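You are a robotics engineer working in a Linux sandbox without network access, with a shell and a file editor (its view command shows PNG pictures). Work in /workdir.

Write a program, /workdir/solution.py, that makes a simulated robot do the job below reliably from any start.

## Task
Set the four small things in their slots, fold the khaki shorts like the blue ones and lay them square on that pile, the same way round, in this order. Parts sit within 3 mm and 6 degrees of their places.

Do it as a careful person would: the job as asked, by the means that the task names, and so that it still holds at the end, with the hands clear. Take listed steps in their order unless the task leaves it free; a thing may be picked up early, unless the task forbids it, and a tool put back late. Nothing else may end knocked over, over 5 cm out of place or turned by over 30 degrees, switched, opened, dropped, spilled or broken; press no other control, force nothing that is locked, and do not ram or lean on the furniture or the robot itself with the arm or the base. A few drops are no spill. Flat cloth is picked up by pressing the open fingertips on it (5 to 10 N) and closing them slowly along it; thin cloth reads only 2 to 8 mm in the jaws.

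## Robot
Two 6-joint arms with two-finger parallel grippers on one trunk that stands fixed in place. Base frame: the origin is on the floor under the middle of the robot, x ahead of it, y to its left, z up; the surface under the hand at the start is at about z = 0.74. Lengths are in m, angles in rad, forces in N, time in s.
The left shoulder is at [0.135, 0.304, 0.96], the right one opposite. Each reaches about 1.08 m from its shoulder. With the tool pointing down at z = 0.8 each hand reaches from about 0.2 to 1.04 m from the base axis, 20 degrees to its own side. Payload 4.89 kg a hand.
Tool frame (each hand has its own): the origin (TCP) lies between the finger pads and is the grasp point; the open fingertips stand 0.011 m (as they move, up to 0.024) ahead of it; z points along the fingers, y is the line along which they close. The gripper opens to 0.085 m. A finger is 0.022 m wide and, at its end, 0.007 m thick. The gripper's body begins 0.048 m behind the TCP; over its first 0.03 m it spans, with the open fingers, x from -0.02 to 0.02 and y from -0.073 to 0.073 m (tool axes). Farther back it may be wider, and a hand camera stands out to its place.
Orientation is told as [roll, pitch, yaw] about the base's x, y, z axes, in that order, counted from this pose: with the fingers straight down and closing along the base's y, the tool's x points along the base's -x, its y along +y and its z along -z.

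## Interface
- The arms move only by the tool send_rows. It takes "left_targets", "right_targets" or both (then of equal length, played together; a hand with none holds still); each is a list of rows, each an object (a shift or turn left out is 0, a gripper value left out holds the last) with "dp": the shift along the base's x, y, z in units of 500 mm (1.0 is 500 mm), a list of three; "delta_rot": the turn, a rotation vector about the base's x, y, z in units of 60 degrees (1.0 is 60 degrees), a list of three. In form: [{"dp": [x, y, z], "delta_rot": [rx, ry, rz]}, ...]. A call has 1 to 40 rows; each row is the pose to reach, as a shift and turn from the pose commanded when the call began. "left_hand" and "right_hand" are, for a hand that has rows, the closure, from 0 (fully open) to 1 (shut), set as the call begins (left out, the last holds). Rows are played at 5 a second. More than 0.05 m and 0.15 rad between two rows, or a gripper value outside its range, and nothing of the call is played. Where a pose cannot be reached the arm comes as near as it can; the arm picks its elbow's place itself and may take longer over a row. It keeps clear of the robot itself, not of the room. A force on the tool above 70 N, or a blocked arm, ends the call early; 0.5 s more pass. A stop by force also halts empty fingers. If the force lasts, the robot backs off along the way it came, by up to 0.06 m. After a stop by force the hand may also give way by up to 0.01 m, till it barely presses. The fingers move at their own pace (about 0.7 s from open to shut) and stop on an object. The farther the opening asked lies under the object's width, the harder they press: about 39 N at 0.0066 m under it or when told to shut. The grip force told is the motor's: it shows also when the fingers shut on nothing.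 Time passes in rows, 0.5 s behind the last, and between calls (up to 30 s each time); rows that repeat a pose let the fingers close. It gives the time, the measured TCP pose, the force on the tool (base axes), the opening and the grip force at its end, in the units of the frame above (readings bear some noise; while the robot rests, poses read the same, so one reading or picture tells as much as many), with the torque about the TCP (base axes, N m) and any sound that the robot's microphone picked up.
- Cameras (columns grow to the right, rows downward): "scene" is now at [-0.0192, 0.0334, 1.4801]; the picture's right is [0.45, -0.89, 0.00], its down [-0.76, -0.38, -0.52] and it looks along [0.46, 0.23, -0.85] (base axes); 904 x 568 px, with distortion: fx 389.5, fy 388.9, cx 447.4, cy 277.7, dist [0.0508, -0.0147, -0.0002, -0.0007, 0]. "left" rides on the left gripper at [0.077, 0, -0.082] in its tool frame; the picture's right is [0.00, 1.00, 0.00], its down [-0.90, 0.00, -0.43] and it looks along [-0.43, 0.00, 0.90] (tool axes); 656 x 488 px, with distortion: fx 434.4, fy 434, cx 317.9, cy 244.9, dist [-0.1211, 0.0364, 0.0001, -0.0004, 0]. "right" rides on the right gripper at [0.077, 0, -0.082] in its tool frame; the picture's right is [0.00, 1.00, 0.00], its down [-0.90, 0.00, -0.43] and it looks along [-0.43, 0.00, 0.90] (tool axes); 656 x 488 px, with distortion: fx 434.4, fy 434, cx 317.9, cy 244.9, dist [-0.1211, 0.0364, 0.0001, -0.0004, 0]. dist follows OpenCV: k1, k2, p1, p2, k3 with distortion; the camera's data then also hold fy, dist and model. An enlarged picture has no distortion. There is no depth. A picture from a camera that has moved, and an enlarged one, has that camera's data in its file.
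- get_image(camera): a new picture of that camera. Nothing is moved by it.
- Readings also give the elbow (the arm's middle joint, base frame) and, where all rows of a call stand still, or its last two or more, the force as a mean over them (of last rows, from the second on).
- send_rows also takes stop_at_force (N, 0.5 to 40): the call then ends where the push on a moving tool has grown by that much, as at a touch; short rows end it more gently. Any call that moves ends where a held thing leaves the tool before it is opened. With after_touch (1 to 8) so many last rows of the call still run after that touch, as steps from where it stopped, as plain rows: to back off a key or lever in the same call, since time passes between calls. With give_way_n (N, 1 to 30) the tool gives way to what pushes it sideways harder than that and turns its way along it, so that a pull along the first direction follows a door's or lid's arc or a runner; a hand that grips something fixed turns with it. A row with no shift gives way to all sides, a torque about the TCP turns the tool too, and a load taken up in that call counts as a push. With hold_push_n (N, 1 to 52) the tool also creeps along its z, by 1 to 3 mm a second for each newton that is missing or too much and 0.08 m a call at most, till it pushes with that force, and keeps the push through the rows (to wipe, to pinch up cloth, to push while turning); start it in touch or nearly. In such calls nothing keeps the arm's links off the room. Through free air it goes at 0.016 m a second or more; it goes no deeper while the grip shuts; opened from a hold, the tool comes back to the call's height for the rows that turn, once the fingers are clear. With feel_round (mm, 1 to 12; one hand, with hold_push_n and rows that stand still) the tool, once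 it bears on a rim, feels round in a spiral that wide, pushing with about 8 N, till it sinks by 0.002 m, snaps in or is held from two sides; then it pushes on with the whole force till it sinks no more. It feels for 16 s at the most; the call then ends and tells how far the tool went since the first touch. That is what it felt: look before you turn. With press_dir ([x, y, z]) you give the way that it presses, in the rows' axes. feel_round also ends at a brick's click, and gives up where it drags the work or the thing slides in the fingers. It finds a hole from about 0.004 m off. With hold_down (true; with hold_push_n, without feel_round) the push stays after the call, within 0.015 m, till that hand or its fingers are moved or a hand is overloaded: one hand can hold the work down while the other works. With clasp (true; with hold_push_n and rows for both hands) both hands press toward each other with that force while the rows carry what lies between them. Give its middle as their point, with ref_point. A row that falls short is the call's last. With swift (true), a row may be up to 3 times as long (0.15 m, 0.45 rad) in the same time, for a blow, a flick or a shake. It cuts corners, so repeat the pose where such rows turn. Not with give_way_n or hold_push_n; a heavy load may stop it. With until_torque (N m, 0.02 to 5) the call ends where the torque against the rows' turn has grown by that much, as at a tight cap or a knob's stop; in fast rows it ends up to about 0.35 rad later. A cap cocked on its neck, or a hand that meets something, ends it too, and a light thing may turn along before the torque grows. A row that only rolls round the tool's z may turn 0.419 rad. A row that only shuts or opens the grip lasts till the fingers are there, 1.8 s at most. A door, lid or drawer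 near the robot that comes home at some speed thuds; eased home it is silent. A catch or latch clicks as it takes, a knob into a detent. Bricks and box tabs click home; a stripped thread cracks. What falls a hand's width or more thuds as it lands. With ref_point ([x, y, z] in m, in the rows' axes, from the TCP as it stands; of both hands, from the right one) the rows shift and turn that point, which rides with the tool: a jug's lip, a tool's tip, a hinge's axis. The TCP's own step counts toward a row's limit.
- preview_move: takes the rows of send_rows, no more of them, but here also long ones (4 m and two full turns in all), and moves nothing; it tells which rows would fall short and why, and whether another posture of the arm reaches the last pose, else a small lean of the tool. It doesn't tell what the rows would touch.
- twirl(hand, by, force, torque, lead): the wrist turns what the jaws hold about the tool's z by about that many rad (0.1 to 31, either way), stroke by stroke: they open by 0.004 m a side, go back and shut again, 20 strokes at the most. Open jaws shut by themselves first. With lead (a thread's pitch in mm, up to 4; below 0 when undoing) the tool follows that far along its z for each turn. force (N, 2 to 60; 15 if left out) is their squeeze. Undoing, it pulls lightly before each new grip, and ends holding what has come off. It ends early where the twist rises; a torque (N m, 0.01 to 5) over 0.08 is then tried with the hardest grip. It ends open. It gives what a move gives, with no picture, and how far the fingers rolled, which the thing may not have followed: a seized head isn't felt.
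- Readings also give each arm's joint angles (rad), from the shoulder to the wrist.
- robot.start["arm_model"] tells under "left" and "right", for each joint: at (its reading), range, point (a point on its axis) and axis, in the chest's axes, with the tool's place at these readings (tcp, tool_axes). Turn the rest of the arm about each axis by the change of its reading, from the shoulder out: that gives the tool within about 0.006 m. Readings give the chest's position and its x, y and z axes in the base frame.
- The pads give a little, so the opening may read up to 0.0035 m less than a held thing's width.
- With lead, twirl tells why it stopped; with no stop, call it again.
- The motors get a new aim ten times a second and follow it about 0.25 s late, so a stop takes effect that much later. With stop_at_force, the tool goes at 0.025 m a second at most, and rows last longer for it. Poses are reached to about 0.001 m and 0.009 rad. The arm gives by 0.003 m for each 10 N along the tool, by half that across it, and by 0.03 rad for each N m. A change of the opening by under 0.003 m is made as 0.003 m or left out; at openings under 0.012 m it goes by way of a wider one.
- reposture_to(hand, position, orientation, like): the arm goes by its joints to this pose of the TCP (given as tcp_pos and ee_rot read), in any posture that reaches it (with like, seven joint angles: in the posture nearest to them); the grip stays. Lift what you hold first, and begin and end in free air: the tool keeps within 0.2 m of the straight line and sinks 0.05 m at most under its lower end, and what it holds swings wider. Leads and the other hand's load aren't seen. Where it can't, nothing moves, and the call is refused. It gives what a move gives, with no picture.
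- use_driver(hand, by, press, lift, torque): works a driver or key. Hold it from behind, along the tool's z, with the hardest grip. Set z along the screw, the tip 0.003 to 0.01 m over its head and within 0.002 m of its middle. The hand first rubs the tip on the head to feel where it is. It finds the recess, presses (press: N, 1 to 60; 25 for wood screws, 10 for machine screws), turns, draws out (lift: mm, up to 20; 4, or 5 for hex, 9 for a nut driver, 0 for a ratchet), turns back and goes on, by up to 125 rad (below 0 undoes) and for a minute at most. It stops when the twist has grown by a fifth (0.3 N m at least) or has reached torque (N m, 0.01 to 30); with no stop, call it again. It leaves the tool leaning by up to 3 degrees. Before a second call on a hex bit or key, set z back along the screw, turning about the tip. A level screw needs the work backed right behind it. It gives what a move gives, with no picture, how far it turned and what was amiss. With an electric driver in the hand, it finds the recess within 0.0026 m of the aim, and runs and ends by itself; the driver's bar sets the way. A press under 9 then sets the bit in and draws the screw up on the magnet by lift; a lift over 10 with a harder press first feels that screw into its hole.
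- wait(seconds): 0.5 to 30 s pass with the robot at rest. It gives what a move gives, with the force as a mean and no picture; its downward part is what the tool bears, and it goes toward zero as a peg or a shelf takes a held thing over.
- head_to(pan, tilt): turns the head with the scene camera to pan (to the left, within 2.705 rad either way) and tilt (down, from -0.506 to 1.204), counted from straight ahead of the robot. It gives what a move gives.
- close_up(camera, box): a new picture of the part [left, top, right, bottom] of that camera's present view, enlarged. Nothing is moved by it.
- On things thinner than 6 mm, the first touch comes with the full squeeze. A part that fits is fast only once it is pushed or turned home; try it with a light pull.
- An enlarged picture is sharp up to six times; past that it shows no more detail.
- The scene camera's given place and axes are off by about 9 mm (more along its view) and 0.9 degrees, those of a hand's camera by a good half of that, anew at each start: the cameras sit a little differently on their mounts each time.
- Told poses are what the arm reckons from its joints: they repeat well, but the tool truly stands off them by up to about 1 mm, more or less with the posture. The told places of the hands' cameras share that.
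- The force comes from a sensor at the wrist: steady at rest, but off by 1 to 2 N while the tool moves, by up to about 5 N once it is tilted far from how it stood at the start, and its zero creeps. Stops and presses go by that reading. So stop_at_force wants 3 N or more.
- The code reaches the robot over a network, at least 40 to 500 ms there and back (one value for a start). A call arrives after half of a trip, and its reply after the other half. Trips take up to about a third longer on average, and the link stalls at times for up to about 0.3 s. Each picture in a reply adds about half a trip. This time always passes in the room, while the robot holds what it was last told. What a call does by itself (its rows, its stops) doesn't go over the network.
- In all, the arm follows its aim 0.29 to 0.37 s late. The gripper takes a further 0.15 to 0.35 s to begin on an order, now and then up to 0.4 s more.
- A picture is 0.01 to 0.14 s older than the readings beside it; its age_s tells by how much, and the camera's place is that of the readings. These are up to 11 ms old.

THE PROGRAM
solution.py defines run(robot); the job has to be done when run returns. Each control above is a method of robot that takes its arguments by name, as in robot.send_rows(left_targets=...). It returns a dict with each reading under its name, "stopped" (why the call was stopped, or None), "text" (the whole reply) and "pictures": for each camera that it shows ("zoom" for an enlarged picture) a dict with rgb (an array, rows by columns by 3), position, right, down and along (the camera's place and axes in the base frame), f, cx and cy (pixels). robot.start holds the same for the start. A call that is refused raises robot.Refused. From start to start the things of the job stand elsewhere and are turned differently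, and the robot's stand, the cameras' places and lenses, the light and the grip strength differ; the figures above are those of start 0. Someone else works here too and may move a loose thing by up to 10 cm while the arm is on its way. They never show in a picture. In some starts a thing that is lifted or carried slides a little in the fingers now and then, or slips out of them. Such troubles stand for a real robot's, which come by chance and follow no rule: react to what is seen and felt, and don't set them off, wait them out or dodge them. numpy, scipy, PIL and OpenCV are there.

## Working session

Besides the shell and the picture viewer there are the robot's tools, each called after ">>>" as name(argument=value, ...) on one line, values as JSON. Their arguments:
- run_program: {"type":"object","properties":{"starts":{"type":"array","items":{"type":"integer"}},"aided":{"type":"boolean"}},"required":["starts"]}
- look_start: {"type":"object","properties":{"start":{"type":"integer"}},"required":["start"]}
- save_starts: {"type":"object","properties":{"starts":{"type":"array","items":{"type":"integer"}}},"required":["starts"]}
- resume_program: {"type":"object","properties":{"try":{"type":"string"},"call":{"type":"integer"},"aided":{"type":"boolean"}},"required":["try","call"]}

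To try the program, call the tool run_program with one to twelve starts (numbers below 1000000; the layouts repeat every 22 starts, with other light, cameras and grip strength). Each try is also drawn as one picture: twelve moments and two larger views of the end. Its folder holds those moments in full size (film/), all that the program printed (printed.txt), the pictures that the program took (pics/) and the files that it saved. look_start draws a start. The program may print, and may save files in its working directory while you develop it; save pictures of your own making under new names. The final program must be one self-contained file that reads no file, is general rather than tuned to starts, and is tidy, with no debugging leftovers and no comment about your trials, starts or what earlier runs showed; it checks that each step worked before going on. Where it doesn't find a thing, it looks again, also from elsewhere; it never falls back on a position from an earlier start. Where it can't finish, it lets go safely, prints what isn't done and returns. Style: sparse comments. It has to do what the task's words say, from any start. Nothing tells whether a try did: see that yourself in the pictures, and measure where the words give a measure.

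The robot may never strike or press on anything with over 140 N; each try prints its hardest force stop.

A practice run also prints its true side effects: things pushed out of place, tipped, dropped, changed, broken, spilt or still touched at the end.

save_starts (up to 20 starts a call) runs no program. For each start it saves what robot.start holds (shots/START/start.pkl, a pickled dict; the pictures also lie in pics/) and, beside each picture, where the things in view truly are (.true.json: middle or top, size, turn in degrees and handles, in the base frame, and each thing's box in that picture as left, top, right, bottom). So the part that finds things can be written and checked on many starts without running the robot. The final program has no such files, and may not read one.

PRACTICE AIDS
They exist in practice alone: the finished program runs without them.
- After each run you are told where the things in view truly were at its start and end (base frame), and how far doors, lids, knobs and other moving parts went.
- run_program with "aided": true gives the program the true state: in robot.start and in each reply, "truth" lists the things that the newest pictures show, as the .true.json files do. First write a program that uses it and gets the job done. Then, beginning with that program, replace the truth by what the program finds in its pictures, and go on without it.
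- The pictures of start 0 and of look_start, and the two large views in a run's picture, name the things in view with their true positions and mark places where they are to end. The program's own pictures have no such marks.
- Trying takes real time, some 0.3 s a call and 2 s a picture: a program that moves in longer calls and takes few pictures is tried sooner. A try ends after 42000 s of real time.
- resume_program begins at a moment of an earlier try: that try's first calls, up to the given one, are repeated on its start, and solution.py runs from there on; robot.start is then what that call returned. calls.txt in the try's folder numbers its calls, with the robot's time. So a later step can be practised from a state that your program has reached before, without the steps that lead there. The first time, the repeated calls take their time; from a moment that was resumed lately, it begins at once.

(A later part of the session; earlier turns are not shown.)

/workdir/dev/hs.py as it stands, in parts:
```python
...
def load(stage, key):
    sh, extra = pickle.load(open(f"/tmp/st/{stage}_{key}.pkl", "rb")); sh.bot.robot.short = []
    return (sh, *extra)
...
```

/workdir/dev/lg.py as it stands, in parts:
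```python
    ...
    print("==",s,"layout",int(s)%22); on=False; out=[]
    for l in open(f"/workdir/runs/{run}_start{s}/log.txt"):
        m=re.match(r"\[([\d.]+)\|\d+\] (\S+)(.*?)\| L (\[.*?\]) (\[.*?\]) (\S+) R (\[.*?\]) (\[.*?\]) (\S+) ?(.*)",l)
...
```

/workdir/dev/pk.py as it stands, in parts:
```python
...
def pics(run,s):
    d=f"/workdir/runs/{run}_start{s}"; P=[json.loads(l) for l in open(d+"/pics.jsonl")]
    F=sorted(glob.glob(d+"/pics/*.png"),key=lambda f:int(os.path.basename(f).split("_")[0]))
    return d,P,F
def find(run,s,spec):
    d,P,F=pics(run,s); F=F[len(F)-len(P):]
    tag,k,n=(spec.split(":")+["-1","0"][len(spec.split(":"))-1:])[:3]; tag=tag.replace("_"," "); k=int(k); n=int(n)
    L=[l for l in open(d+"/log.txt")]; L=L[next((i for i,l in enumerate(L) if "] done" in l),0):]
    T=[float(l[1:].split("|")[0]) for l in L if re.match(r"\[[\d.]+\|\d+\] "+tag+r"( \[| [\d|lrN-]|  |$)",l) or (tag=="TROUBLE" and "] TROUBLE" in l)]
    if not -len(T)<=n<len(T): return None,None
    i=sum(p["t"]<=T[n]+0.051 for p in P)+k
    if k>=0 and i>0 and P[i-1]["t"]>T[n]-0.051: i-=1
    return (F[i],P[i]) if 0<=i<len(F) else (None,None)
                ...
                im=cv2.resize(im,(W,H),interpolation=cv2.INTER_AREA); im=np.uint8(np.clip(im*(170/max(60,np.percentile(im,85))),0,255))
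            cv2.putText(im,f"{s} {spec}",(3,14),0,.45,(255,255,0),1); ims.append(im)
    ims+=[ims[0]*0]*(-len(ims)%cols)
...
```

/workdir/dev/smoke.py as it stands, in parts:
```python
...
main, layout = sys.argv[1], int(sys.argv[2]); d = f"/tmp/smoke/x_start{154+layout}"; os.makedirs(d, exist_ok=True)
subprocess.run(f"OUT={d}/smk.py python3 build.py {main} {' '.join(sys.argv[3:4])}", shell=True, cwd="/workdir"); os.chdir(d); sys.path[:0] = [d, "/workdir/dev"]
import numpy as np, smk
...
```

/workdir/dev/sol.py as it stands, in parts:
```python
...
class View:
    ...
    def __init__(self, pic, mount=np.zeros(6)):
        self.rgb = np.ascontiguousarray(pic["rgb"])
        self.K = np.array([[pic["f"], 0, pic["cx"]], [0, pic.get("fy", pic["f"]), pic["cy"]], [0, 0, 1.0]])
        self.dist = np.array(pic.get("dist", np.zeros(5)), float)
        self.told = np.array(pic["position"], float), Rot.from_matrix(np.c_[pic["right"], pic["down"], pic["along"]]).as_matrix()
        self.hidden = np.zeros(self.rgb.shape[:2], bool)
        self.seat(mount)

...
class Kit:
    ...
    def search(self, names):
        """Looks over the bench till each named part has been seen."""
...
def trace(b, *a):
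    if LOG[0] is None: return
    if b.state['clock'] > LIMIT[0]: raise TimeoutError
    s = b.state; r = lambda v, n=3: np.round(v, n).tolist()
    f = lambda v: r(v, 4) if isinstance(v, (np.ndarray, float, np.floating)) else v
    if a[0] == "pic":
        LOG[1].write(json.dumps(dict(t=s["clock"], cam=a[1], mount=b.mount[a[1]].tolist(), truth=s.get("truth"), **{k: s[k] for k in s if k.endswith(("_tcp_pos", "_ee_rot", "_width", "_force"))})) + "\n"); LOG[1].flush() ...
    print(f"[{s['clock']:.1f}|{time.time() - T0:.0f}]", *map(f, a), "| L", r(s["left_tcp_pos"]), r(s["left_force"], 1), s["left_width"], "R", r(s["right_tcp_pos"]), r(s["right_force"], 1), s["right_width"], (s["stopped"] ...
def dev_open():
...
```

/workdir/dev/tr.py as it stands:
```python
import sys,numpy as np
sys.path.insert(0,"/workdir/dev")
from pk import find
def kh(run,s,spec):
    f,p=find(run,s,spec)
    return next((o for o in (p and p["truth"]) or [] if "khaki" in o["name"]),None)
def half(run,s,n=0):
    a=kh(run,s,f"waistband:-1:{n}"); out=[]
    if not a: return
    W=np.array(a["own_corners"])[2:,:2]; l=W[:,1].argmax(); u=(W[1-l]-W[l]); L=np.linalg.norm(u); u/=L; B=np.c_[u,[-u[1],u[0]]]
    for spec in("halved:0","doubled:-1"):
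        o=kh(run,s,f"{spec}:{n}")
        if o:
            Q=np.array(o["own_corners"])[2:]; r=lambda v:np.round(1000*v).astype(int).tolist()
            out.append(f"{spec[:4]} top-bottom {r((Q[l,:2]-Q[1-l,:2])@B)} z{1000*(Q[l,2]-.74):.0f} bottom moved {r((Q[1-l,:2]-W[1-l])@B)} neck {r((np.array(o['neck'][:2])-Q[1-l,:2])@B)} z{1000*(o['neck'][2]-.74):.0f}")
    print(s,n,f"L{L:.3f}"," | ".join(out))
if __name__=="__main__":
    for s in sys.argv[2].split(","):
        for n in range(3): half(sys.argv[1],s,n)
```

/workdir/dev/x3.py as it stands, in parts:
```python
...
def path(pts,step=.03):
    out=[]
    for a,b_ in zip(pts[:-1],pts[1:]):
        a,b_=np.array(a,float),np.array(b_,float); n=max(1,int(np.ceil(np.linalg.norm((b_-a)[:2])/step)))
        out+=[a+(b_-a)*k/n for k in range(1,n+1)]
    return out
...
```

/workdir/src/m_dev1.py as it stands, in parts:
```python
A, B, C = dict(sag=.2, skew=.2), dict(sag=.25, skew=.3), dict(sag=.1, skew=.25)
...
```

View /workdir/pics/m.png

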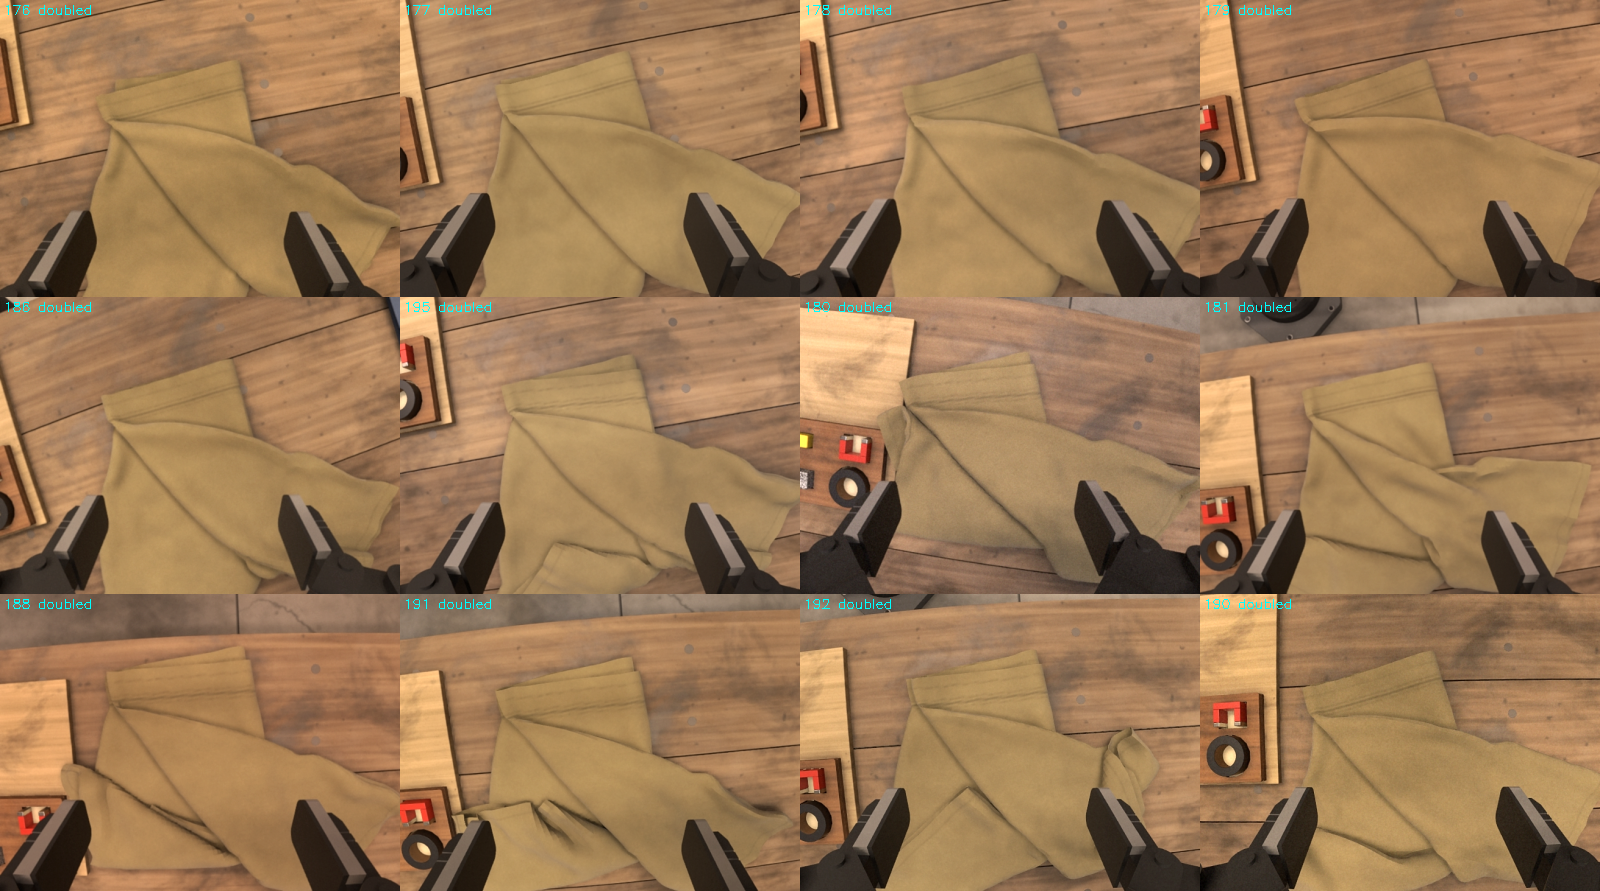

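```bash
cd /workdir; cat > dev/crop.py <<'E'
"""crop.py RUN COLS S 'spec,..' starts : crops of scene pictures round the khaki truth centre"""
import sys,json,numpy as np,cv2
sys.path.insert(0,"/workdir/dev")
from pk import find
run,cols,S=sys.argv[1],int(sys.argv[2]),int(sys.argv[3]); ims=[]; span=float(sys.argv[6]) if len(sys.argv)>6 else .36
for s in sys.argv[5].split(","):
    for spec in sys.argv[4].split(","):
        s_,*n=s.split(":"); sp=spec if not n else ":".join((spec.split(":")+["-1"])[:2]+n)
        f,p=find(run,s_,sp); im=np.zeros((S,S,3),np.uint8)
        if f:
            c=json.load(open(f[:-4]+".json")); k=[o for o in p["truth"] or [] if "khaki" in o["name"]]
            P=np.array(k[0]["centre"]) if k else (np.array(p["left_tcp_pos"])+p["right_tcp_pos"])/2-[0,0,.2]
            pos=np.array(c["position"]); R=np.array([c["right"],c["down"],c["along"]]); d=P-pos; D=np.linalg.norm(d); a=d/D; r=np.cross(a,[0,0,1]); r/=np.linalg.norm(r); dn=np.cross(a,r)
            g=np.linspace(-span,span,S); X=(d+g[None,:,None]*r+g[:,None,None]*dn)@R.T
            src=cv2.imread(f); im=cv2.remap(src,np.float32(X[...,0]/X[...,2]*c["f"]+c["cx"]),np.float32(X[...,1]/X[...,2]*c["f"]+c["cy"]),cv2.INTER_CUBIC)
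            im=np.uint8(np.clip(im*(190/max(60,np.percentile(im,90))),0,255))
        cv2.putText(im,f"{s} {spec}",(3,14),0,.45,(255,255,0),1); ims.append(im)
ims+=[ims[0]*0]*(-len(ims)%cols)
cv2.imwrite("/workdir/pics/m.png",np.vstack([np.hstack(ims[i:i+cols]) for i in range(0,len(ims),cols)]))
E
python3 dev/crop.py 020 6 270 'hanging:0,over_site:0,legs:0' 176,177,178,179,180,181,188,191
```

```text
(no output)
```

View /workdir/pics/m.png

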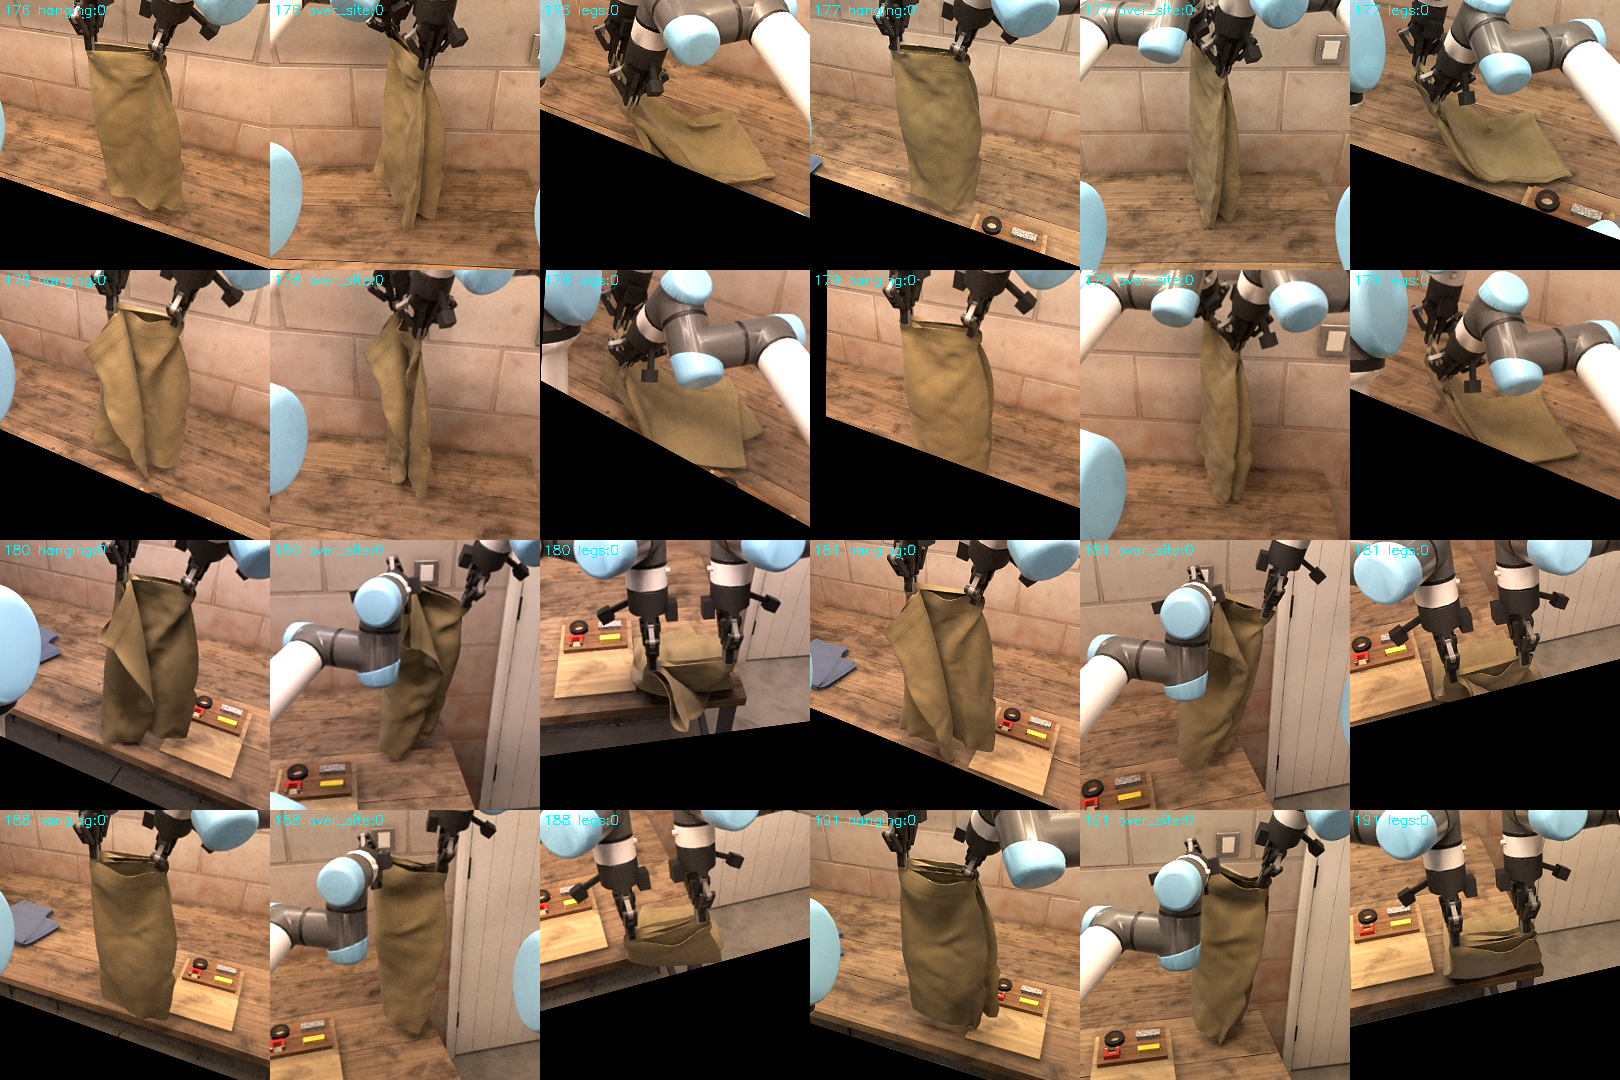

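```bash
cd /workdir; cat > /tmp/q.py <<'E'
import sys,re,numpy as np
sys.path.insert(0,"/workdir/dev")
from pk import find
from tr import kh
from scipy.spatial.transform import Rotation as Rot
for s in "176,177,179,186,195,188,191,192,190,178,180,181".split(","):
    L=[l for l in open(f"/workdir/runs/020_start{s}/log.txt")]
    i=next(i for i,l in enumerate(L) if "] doubled" in l); T=L[i+1:i+5]
    n=sum("] touch" in l for l in L[:i]); f,p=find("020",s,f"touch:0:{n}")
    a=kh("020",s,"waistband:-1"); W=np.array(a["own_corners"])[2:,:2]; l=W[:,1].argmax()
    o=kh("020",s,"doubled:-1"); Q=np.array(o["own_corners"])[2:]; e=eval(re.search(r"doubled (.*?\]) (.*?\])",L[i]).expand(r"[\1,\2]")); u=np.subtract(e[1],e[0]); u/=np.linalg.norm(u); B=np.c_[u,[-u[1],u[0]]]
    R=Rot.from_euler("xyz",p["right_ee_rot"]).as_matrix()@np.diag([-1,1,-1.]); P=np.array(p["right_tcp_pos"])
    tips=np.array([P+R@[x,y,.0228] for y in(-.024,.024) for x in(-.011,.011)]); tips=tips[np.lexsort((tips[:,:2]@B[:,0],np.round(tips[:,:2]@B[:,1]-P[:2]@B[:,1])if 0 else (tips[:,:2]-P[:2])@B[:,1]>0))]
    r=lambda v:np.round(1000*np.array(v)).astype(int).tolist()
    g=lambda l:re.search(r"R \[(.*?)\] \[(.*?)\] ([\d.]+)",l).groups()
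    print(s,"ends-bottomW",r((e[1]-Q[1-l,:2])@B),"outer tips uv",r((tips[:2,:2]-Q[1-l,:2])@B),"z",r(tips[:,2]-.74),"F",g(T[0])[1],"| dz",r(eval(g(T[1])[0])[2]-P[2]),g(T[1])[1],g(T[1])[2],n)
E
python3 /tmp/q.py; python3 dev/pk.py 020 4 400 'touch:0' 176:1,177:1,179:1,186:1,195:1,188:1,191:1,192:1,190:1,178:1,180:1,181:1
```

```text
176 ends-bottomW [29, 2] outer tips uv [[-11, -3], [11, -3]] z [-1, -1, 7, 7] F -0.1, -0.2, 0.8 | dz 2 2.8, -0.5, 8.1 0.0052 1
177 ends-bottomW [12, -2] outer tips uv [[-27, -8], [-5, -8]] z [0, 0, 9, 9] F -0.4, 0.4, 2.3 | dz 4 -1.1, 0.7, 8.5 0.0064 1
179 ends-bottomW [17, -1] outer tips uv [[-22, -8], [0, -8]] z [0, -1, 8, 8] F 0.6, -0.7, 1.5 | dz 5 1.4, 0.8, 9.1 0.0051 1
186 ends-bottomW [17, -4] outer tips uv [[-23, -10], [-1, -9]] z [2, -1, 10, 7] F 0.1, -1.2, 1.0 | dz 2 1.1, 0.2, 7.8 0.0041 1
195 ends-bottomW [8, -9] outer tips uv [[-31, -14], [-9, -14]] z [-1, -1, 8, 8] F -0.4, -0.3, 1.0 | dz 6 1.4, 1.5, 8.4 0.004 1
188 ends-bottomW [1, -6] outer tips uv [[-38, -11], [-16, -11]] z [2, -1, 10, 7] F 0.0, 0.8, 1.1 | dz 3 1.8, 0.8, 8.5 0.0037 1
191 ends-bottomW [-2, -1] outer tips uv [[-40, -7], [-21, -6]] z [9, 0, 17, 8] F 1.4, 0.3, 1.3 | dz 4 2.9, 2.4, 8.8 0.0034 1
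192 ends-bottomW [-2, 0] outer tips uv [[-41, -6], [-20, -5]] z [3, 0, 11, 8] F 0.0, 0.5, 0.7 | dz 3 1.3, 3.0, 8.3 0.0044 1
190 ends-bottomW [14, -2] outer tips uv [[-25, -8], [-3, -7]] z [2, -1, 10, 7] F 0.9, -1.4, 0.7 | dz 4 0.8, -0.6, 7.9 0.0044 1
178 ends-bottomW [8, -2] outer tips uv [[-31, -9], [-9, -9]] z [-1, -1, 7, 7] F 0.1, -0.8, 0.8 | dz 3 0.6, 0.6, 7.5 0.0099 1
180 ends-bottomW [7, -7] outer tips uv [[-32, -13], [-11, -12]] z [5, -1, 14, 8] F -0.1, -0.2, 0.5 | dz 1 0.5, 1.0, 8.2 0.0101 1
181 ends-bottomW [10, -10] outer tips uv [[-28, -15], [-6, -15]] z [-1, -1, 7, 7] F 0.2, 0.2, 1.6 | dz 2 1.1, 1.4, 7.4 0.0105 1
```

View /workdir/pics/m.png

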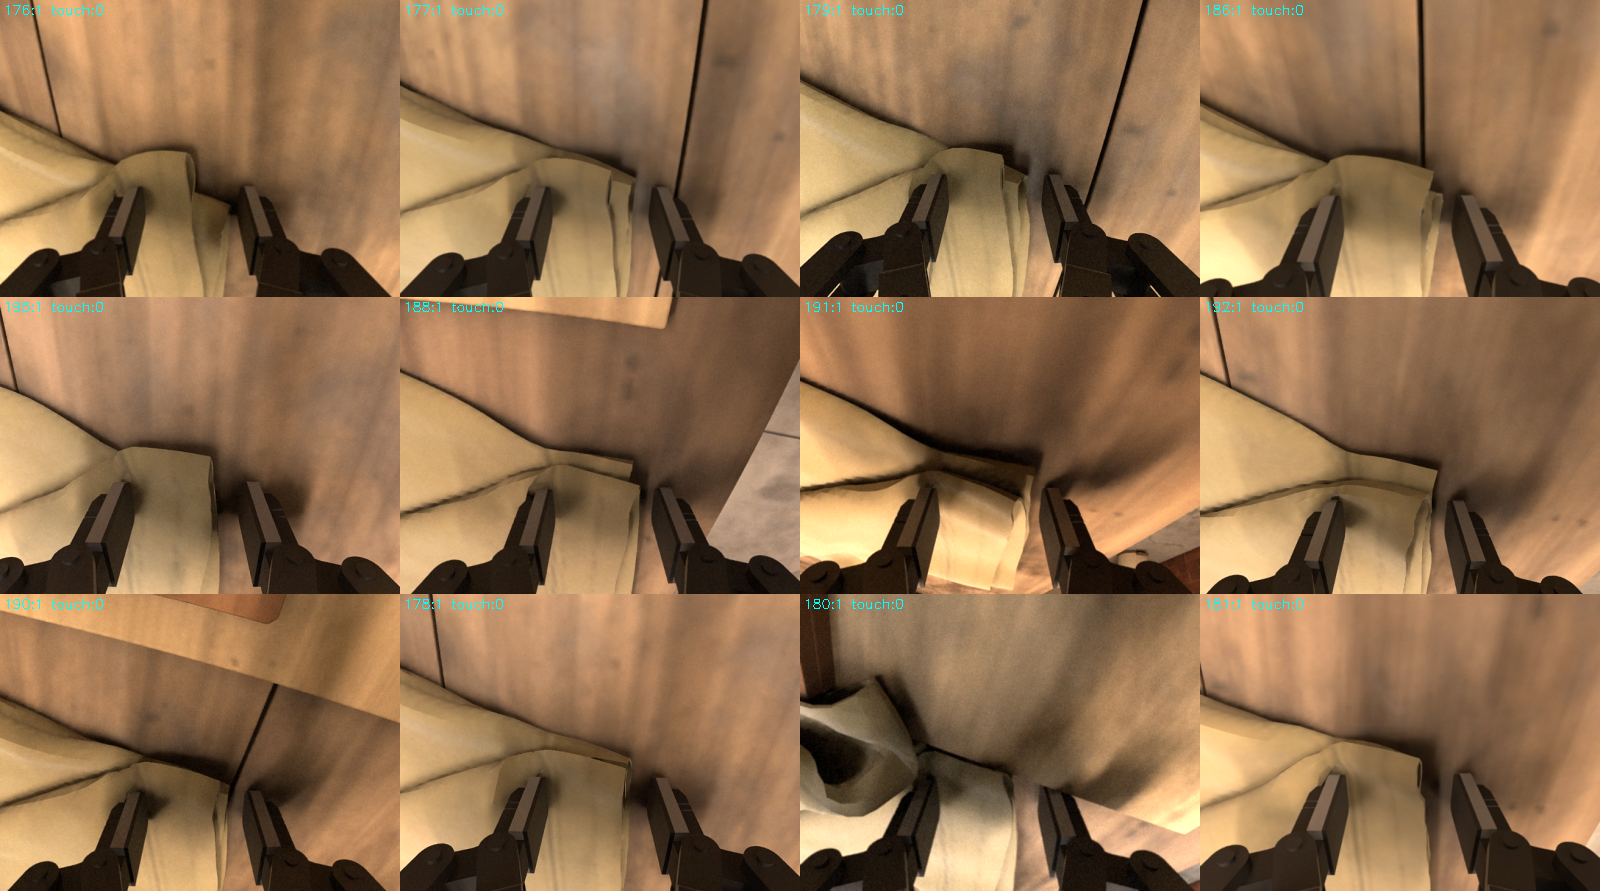

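```bash
cd /workdir; cat > dev/pile.py <<'E'
"""pile.py RUN starts [S] : packs before / after the tow, rectified into the fitted / pile frame, with outline and true corners"""
import sys,re,json,os,subprocess,numpy as np,cv2
sys.path.insert(0,"/workdir/dev")
from pk import find
from tr import kh
FOLDED = np.array([[-0.136, 0.1525], [0.136, 0.1525], [0.136, -0.0345], [0.096, -0.0345], [0.067, -0.0485], [0.067, -0.1575], [-0.078, -0.1365], [-0.136, -0.1245]])
rot2=lambda a:np.array([[np.cos(a),-np.sin(a)],[np.sin(a),np.cos(a)]])
def rect(f,p,place,z,S,span=.21):
    from scipy.spatial.transform import Rotation as Rot
    c=json.load(open(f[:-4]+".json")); g=np.linspace(span,-span,S); L=np.stack(np.meshgrid(g,g,indexing="ij"),-1); X=np.dstack([L@rot2(place[2]).T+place[:2],np.full((S,S),z)])
    R=np.array([c["right"],c["down"],c["along"]]).T; m=np.array(p["mount"]); pos=np.array(c["position"])+R@m[:3]*0
    Y=((X-pos)@R).reshape(-1,3); K=np.array([[c["f"],0,c["cx"]],[0,c.get("fy",c["f"]),c["cy"]],[0,0,1]]); px=cv2.projectPoints(Y,np.zeros(3),np.zeros(3),K,np.array(c.get("dist",[0]*5),float))[0].reshape(S,S,2).astype(np.float32)
    im=cv2.remap(cv2.imread(f),px[...,0],px[...,1],cv2.INTER_CUBIC); im=np.uint8(np.clip(im*(185/max(60,np.percentile(im,85))),0,255))
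    P=lambda xy:np.int32(np.round((span-np.array(xy)[...,::-1])/(2*span)*S))
    cv2.polylines(im,[P(FOLDED)],True,(255,255,255),1,cv2.LINE_AA); return im,P
def lines(run,s,tag):
    return [l for l in open(f"/workdir/runs/{run}_start{s}/log.txt") if re.match(r"\[[\d.]+\|\d+\] "+tag+r" \[",l)]
vec=lambda l:np.array(eval(re.search(r"\] [a-z ]+ (\[.*?\])",l).group(1)))
if __name__=="__main__":
    run=sys.argv[1]; S=int(sys.argv[3]) if len(sys.argv)>3 else 260; ims=[]; only=sys.argv[4] if len(sys.argv)>4 else ""
    for s in sys.argv[2].split(","):
        packs=lines(run,s,"pack"); piles=lines(run,s,"pile"); t=lambda l:float(l[1:].split("|")[0]); edges=[t(l) for l in lines(run,s,"edges")]
        for n,l in enumerate(packs):
            on=t(l) in edges or any(abs(t(l)-e)<.3 for e in edges)
            if only=="on" and not on or only=="last" and n<len(packs)-1: continue
            place=vec([q for q in piles if t(q)<=t(l)][-1]) if on else vec(l); f,p=find(run,s,f"pack:-1:{n}"); im,P=rect(f,p,place,.78 if on else .748,S); o=kh(run,s,f"pack:-1:{n}"); txt=""
            if o:
                Q=(np.array(o["own_corners"]+[o["neck"]])[:,:2]-place[:2])@rot2(place[2]); D=Q-FOLDED[[5,5,2,2,1]]
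                for q,col in zip(Q,[(0,0,255),(0,128,255),(255,0,0),(255,128,0),(0,255,0)]): cv2.circle(im,tuple(P(q).tolist()),3,col,-1)
                print(s,"on " if on else "pre","H,H,W,W,C",str(np.round(1000*D).astype(int).tolist()).replace(" ",""),"top",o.get("top_z"))
            cv2.putText(im,f"{s} {'on' if on else 'pre'}",(3,14),0,.45,(255,255,0),1); ims.append(im)
    cols=1560//S; ims+=[ims[0]*0]*(-len(ims)%cols)
    cv2.imwrite("/workdir/pics/m.png",np.vstack([np.hstack(ims[i:i+cols]) for i in range(0,len(ims),cols)]))
E
python3 dev/pile.py 020 176,179,191,177,186,181,195,188,178,180,192,190
```

```text
176 pre H,H,W,W,C [[-22,21],[10,16],[-3,2],[-16,24],[-14,2]] top 0.782
176 on  H,H,W,W,C [[-39,10],[-10,11],[-20,-1],[-38,27],[-21,1]] top 0.814
179 pre H,H,W,W,C [[8,48],[-2,27],[1,0],[-17,7],[-16,1]] top 0.772
179 on  H,H,W,W,C [[-10,17],[-23,5],[-12,-19],[-39,-5],[-17,-16]] top 0.801
191 pre H,H,W,W,C [[-9,33],[10,116],[-30,-4],[11,17],[-11,-7]] top 0.774
191 on  H,H,W,W,C [[-33,2],[-13,28],[-55,-14],[-3,8],[-19,-20]] top 0.809
177 pre H,H,W,W,C [[-3,13],[-15,9],[7,24],[-16,24],[-34,13]] top 0.783
177 on  H,H,W,W,C [[-5,7],[-18,8],[1,33],[-32,36],[-43,21]] top 0.809
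186 pre H,H,W,W,C [[-7,24],[-13,5],[4,6],[-17,22],[-10,8]] top 0.774
186 on  H,H,W,W,C [[-18,15],[-26,0],[-4,7],[-35,27],[-20,10]] top 0.802
181 pre H,H,W,W,C [[9,66],[-51,20],[4,6],[-167,170],[-19,-8]] top 0.793
181 on  H,H,W,W,C [[-40,0],[-50,-8],[-12,-1],[-68,15],[-33,-11]] top 0.811
195 pre H,H,W,W,C [[-44,-18],[-11,23],[-18,11],[12,15],[-12,-3]] top 0.774
195 on  H,H,W,W,C [[-68,-25],[-35,3],[-43,3],[-8,1],[-21,-13]] top 0.801
188 pre H,H,W,W,C [[-66,-3],[-34,32],[-16,6],[13,23],[-8,2]] top 0.771
188 on  H,H,W,W,C [[-32,14],[0,22],[-27,28],[11,52],[-30,26]] top 0.809
178 pre H,H,W,W,C [[44,99],[-22,-17],[6,19],[-180,162],[-31,-1]] top 0.789
178 on  H,H,W,W,C [[40,71],[-29,-33],[3,11],[-178,156],[-28,-9]] top 0.822
180 pre H,H,W,W,C [[6,18],[58,127],[-184,158],[-14,-18],[-11,-36]] top 0.791
180 on  H,H,W,W,C [[-57,-69],[43,55],[-121,-2],[-54,-74],[-19,-101]] top 0.847
192 pre H,H,W,W,C [[-19,16],[8,41],[-27,-2],[-3,11],[-15,-6]] top 0.771
190 pre H,H,W,W,C [[-2,52],[1,20],[4,5],[-16,9],[-16,-3]] top 0.773
```

View /workdir/pics/m.png

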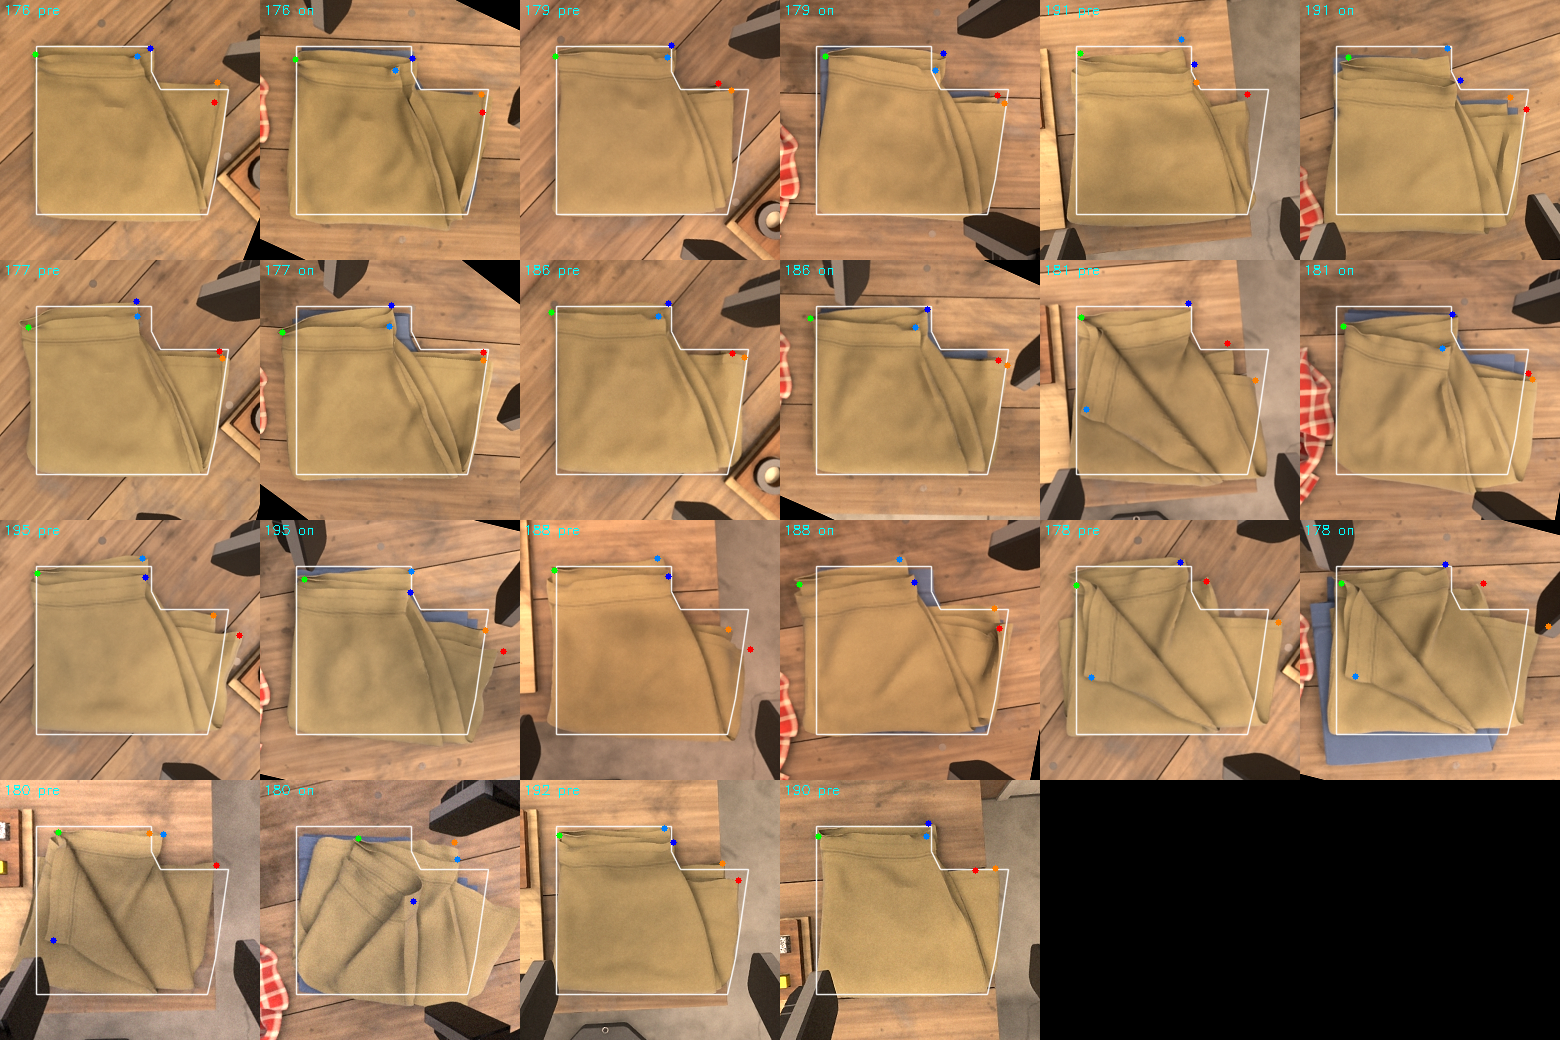

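```bash
cd /workdir; python3 dev/pk.py 020 4 390 'towing:0:0,towing:0:1,towing:0:2,drawn:0:0' 178,176,188; for s in 178 176 177 188; do grep -E "\] (towing|drawn)" runs/020_start$s/log.txt | sed 's/R \[.*//' | cut -c1-130; done
```

```text
[442.8|5855] towing 1.7102 | L [0.697, 0.796, 0.838] [-3.4, 0.5, 0.5] 0.0067 
[446.3|5935] towing 2.2543 | L [0.537, 0.923, 0.837] [-3.0, 1.1, 0.9] 0.0064 
[449.2|6002] towing 2.3307 | L [0.414, 1.038, 0.825] [-1.5, 0.6, 0.5] 0.0064 
[452.0|6071] drawn [0.3462, 1.1378] -0.0004 | L [0.336, 1.148, 0.808] [-1.4, 0.5, 2.2] 0.0067 
[286.5|4368] towing 1.6294 | L [0.664, 0.674, 0.837] [1.0, 1.3, -2.4] 0.004 
[288.6|4459] towing 1.955 | L [0.551, 0.842, 0.838] [1.4, 0.6, -1.0] 0.004 
[290.4|4543] towing 2.3925 | L [0.399, 0.923, 0.824] [2.2, 0.2, -1.2] 0.004 
[292.1|4625] drawn [0.3195, 1.0126] -0.0002 | L [0.31, 1.023, 0.808] [0.9, 0.1, -0.3] 0.004 
[347.9|5441] towing 1.5661 | L [0.794, 0.676, 0.839] [-2.6, 0.6, -0.9] 0.0096 
[351.8|5573] towing 1.8485 | L [0.703, 0.851, 0.838] [-1.6, 0.5, -1.0] 0.0072 
[354.6|5676] towing 2.3686 | L [0.553, 0.928, 0.825] [0.8, -0.1, -0.2] 0.0072 
[357.4|5810] drawn [0.4707, 1.011] -0.0005 | L [0.46, 1.018, 0.808] [1.0, -0.9, -0.2] 0.0077 
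[342.5|6414] towing 1.0404 | L [1.001, 0.728, 0.845] [0.0, 0.1, -1.4] 0.0048 
[345.1|6475] towing 1.3377 | L [0.999, 0.878, 0.835] [2.3, 0.8, -0.7] 0.0048 
[347.4|6540] towing 1.7576 | L [0.939, 0.997, 0.822] [3.1, 0.3, -0.4] 0.0048 
[349.6|6594] drawn [0.8743, 1.0813] -0.0005 | L [0.862, 1.071, 0.81] [2.8, 0.3, 0.1] 0.0044 
```

View /workdir/pics/m.png

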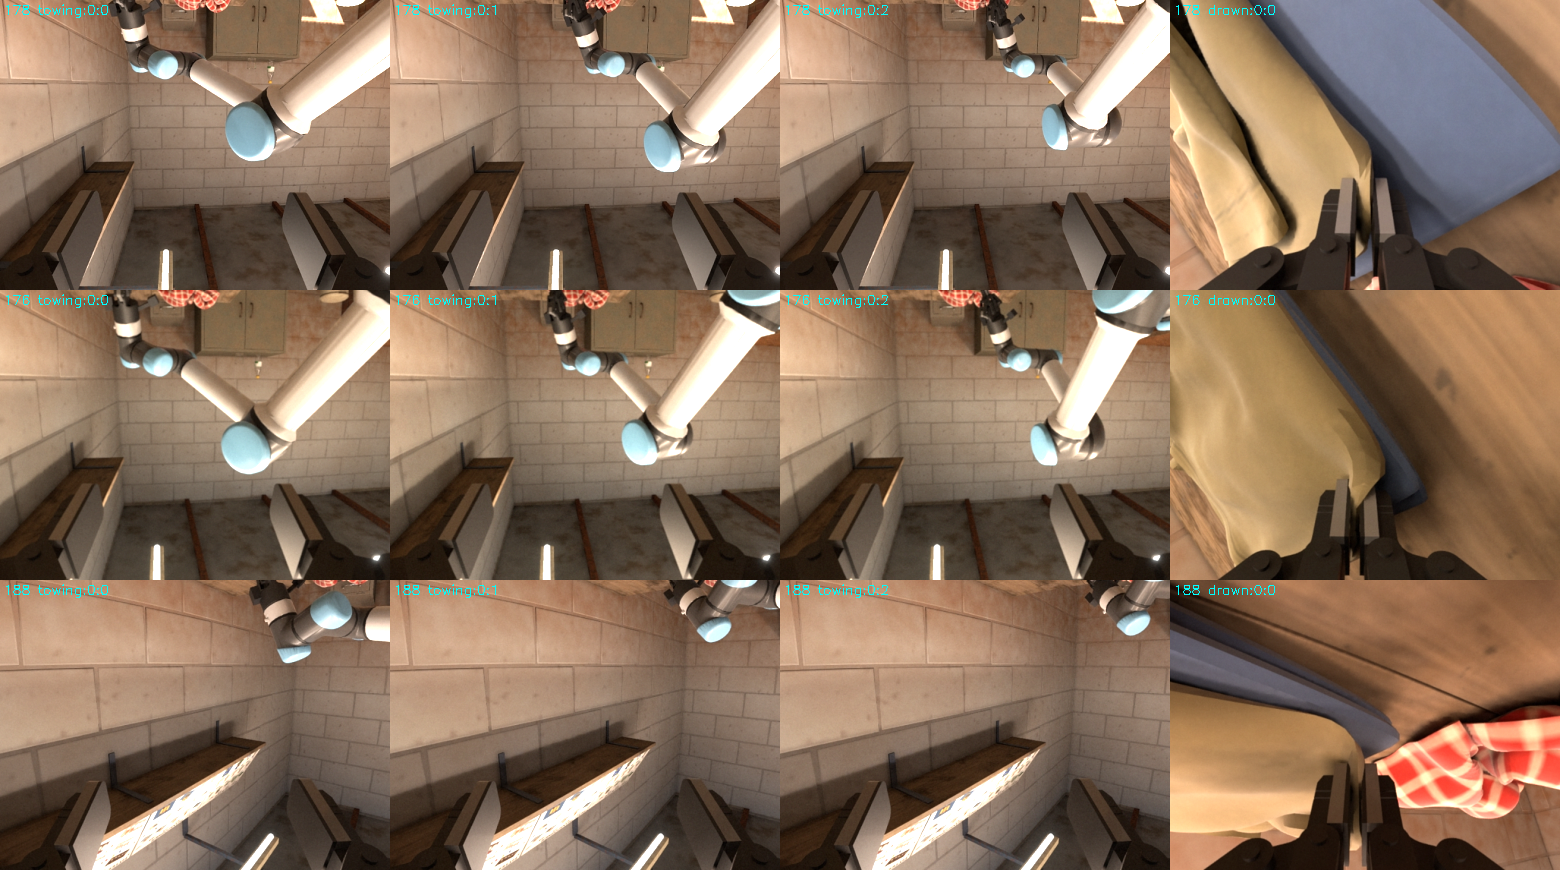

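```bash
cd /workdir; cat > dev/blue.py <<'E'
import sys,json,numpy as np
for s in sys.argv[2].split(","):
    P=[json.loads(l) for l in open(f"/workdir/runs/{sys.argv[1]}_start{s}/pics.jsonl")]; out=[]; last={}
    for p in P:
        for o in p["truth"] or []:
            n=o["name"]
            if "folded" in n or "towel" in n or "caddy" in n or "board" in n:
                c=np.array(o.get("centre",o.get("middle"))); k=n[:6]+("T" if "folded" in n and c[2]>.756 else ""); y=o.get("yaw_deg",o.get("turn",o.get("yaw",0))) or 0
                if k in last and (np.linalg.norm(c-last[k][0])>.0025 or abs(y-last[k][1])>1.5): out.append(f"{p['t']:.0f} {k} {np.round(1000*(c-last[k][0])).astype(int).tolist()} {y-last[k][1]:.0f}deg"); last[k]=c,y
                last.setdefault(k,(c,y)); last[k+"t"]=p["t"]
    print(s,out,"last seen",{k[:-1]:round(v) for k,v in last.items() if k.endswith("t") and not isinstance(v,tuple)})
E
python3 - <<'E'
import json
P=[json.loads(l) for l in open("/workdir/runs/020_start178/pics.jsonl")]
print(next(o for p in P for o in p["truth"] or [] if "folded" in o["name"]))
E
python3 dev/blue.py 020 176,177,178,179,186,195,180,181,188,191,192,190
```

```text
{'name': 'folded work shorts', 'centre': [0.455, 1.0, 0.764], 'size': [0.317, 0.278, 0.016], 'yaw': -91.0, 'tilt': 0, 'foot_top_z': [0.756, 0.772]}
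176 [] last seen {'slotte': 313, 'small ': 313, 'foldedT': 297, 'folded': 297, 'towel': 292}
177 ['355 foldedT [-6, 3, 0] 0deg'] last seen {'slotte': 371, 'small ': 371, 'foldedT': 364, 'folded': 364, 'towel': 357}
178 ['449 foldedT [-21, 14, 0] 2deg', '452 foldedT [-22, 15, 0] 3deg', '459 folded [-16, 10, 0] 2deg'] last seen {'slotte': 487, 'small ': 487, 'foldedT': 459, 'folded': 459, 'towel': 452}
179 [] last seen {'slotte': 355, 'small ': 355, 'folded': 349, 'foldedT': 349, 'towel': 341}
186 [] last seen {'slotte': 320, 'small ': 320, 'foldedT': 314, 'folded': 314, 'towel': 308}
195 [] last seen {'slotte': 316, 'small ': 316, 'foldedT': 310, 'folded': 310, 'towel': 304}
180 [] last seen {'slotte': 443, 'small ': 443, 'foldedT': 418, 'folded': 418, 'towel': 412}
181 [] last seen {'slotte': 395, 'small ': 395, 'foldedT': 390, 'folded': 390, 'towel': 381}
188 [] last seen {'slotte': 362, 'small ': 362, 'foldedT': 356, 'folded': 356, 'towel': 350}
191 [] last seen {'slotte': 338, 'small ': 338, 'foldedT': 332, 'folded': 332, 'towel': 325}
192 [] last seen {'slotte': 301, 'small ': 301, 'foldedT': 319, 'folded': 319, 'towel': 319}
190 ['234 slotte [0, -5, 0] 0deg'] last seen {'slotte': 299, 'small ': 299, 'foldedT': 279, 'folded': 279}
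```

```bash
cd /workdir; python3 dev/pk.py 020 3 520 'waistband:-1' 177,179,190,195,191,192; cp pics/m.png /tmp/a.png; python3 - <<'E'
import sys,cv2,numpy as np
sys.path.insert(0,"/workdir/dev")
from pile import *
ims=[]
for s in ("176","191","181"):
    l=lines("020",s,"pile")[-1]; f,p=find("020",s,"pile:-1:-1"); im,_=rect(f,p,vec(l),.772,520,.19); ims.append(im[:480])
cv2.imwrite("/workdir/pics/m.png",np.vstack([cv2.imread("/tmp/a.png"),np.hstack(ims)]))
E
```

```text
(no output)
```

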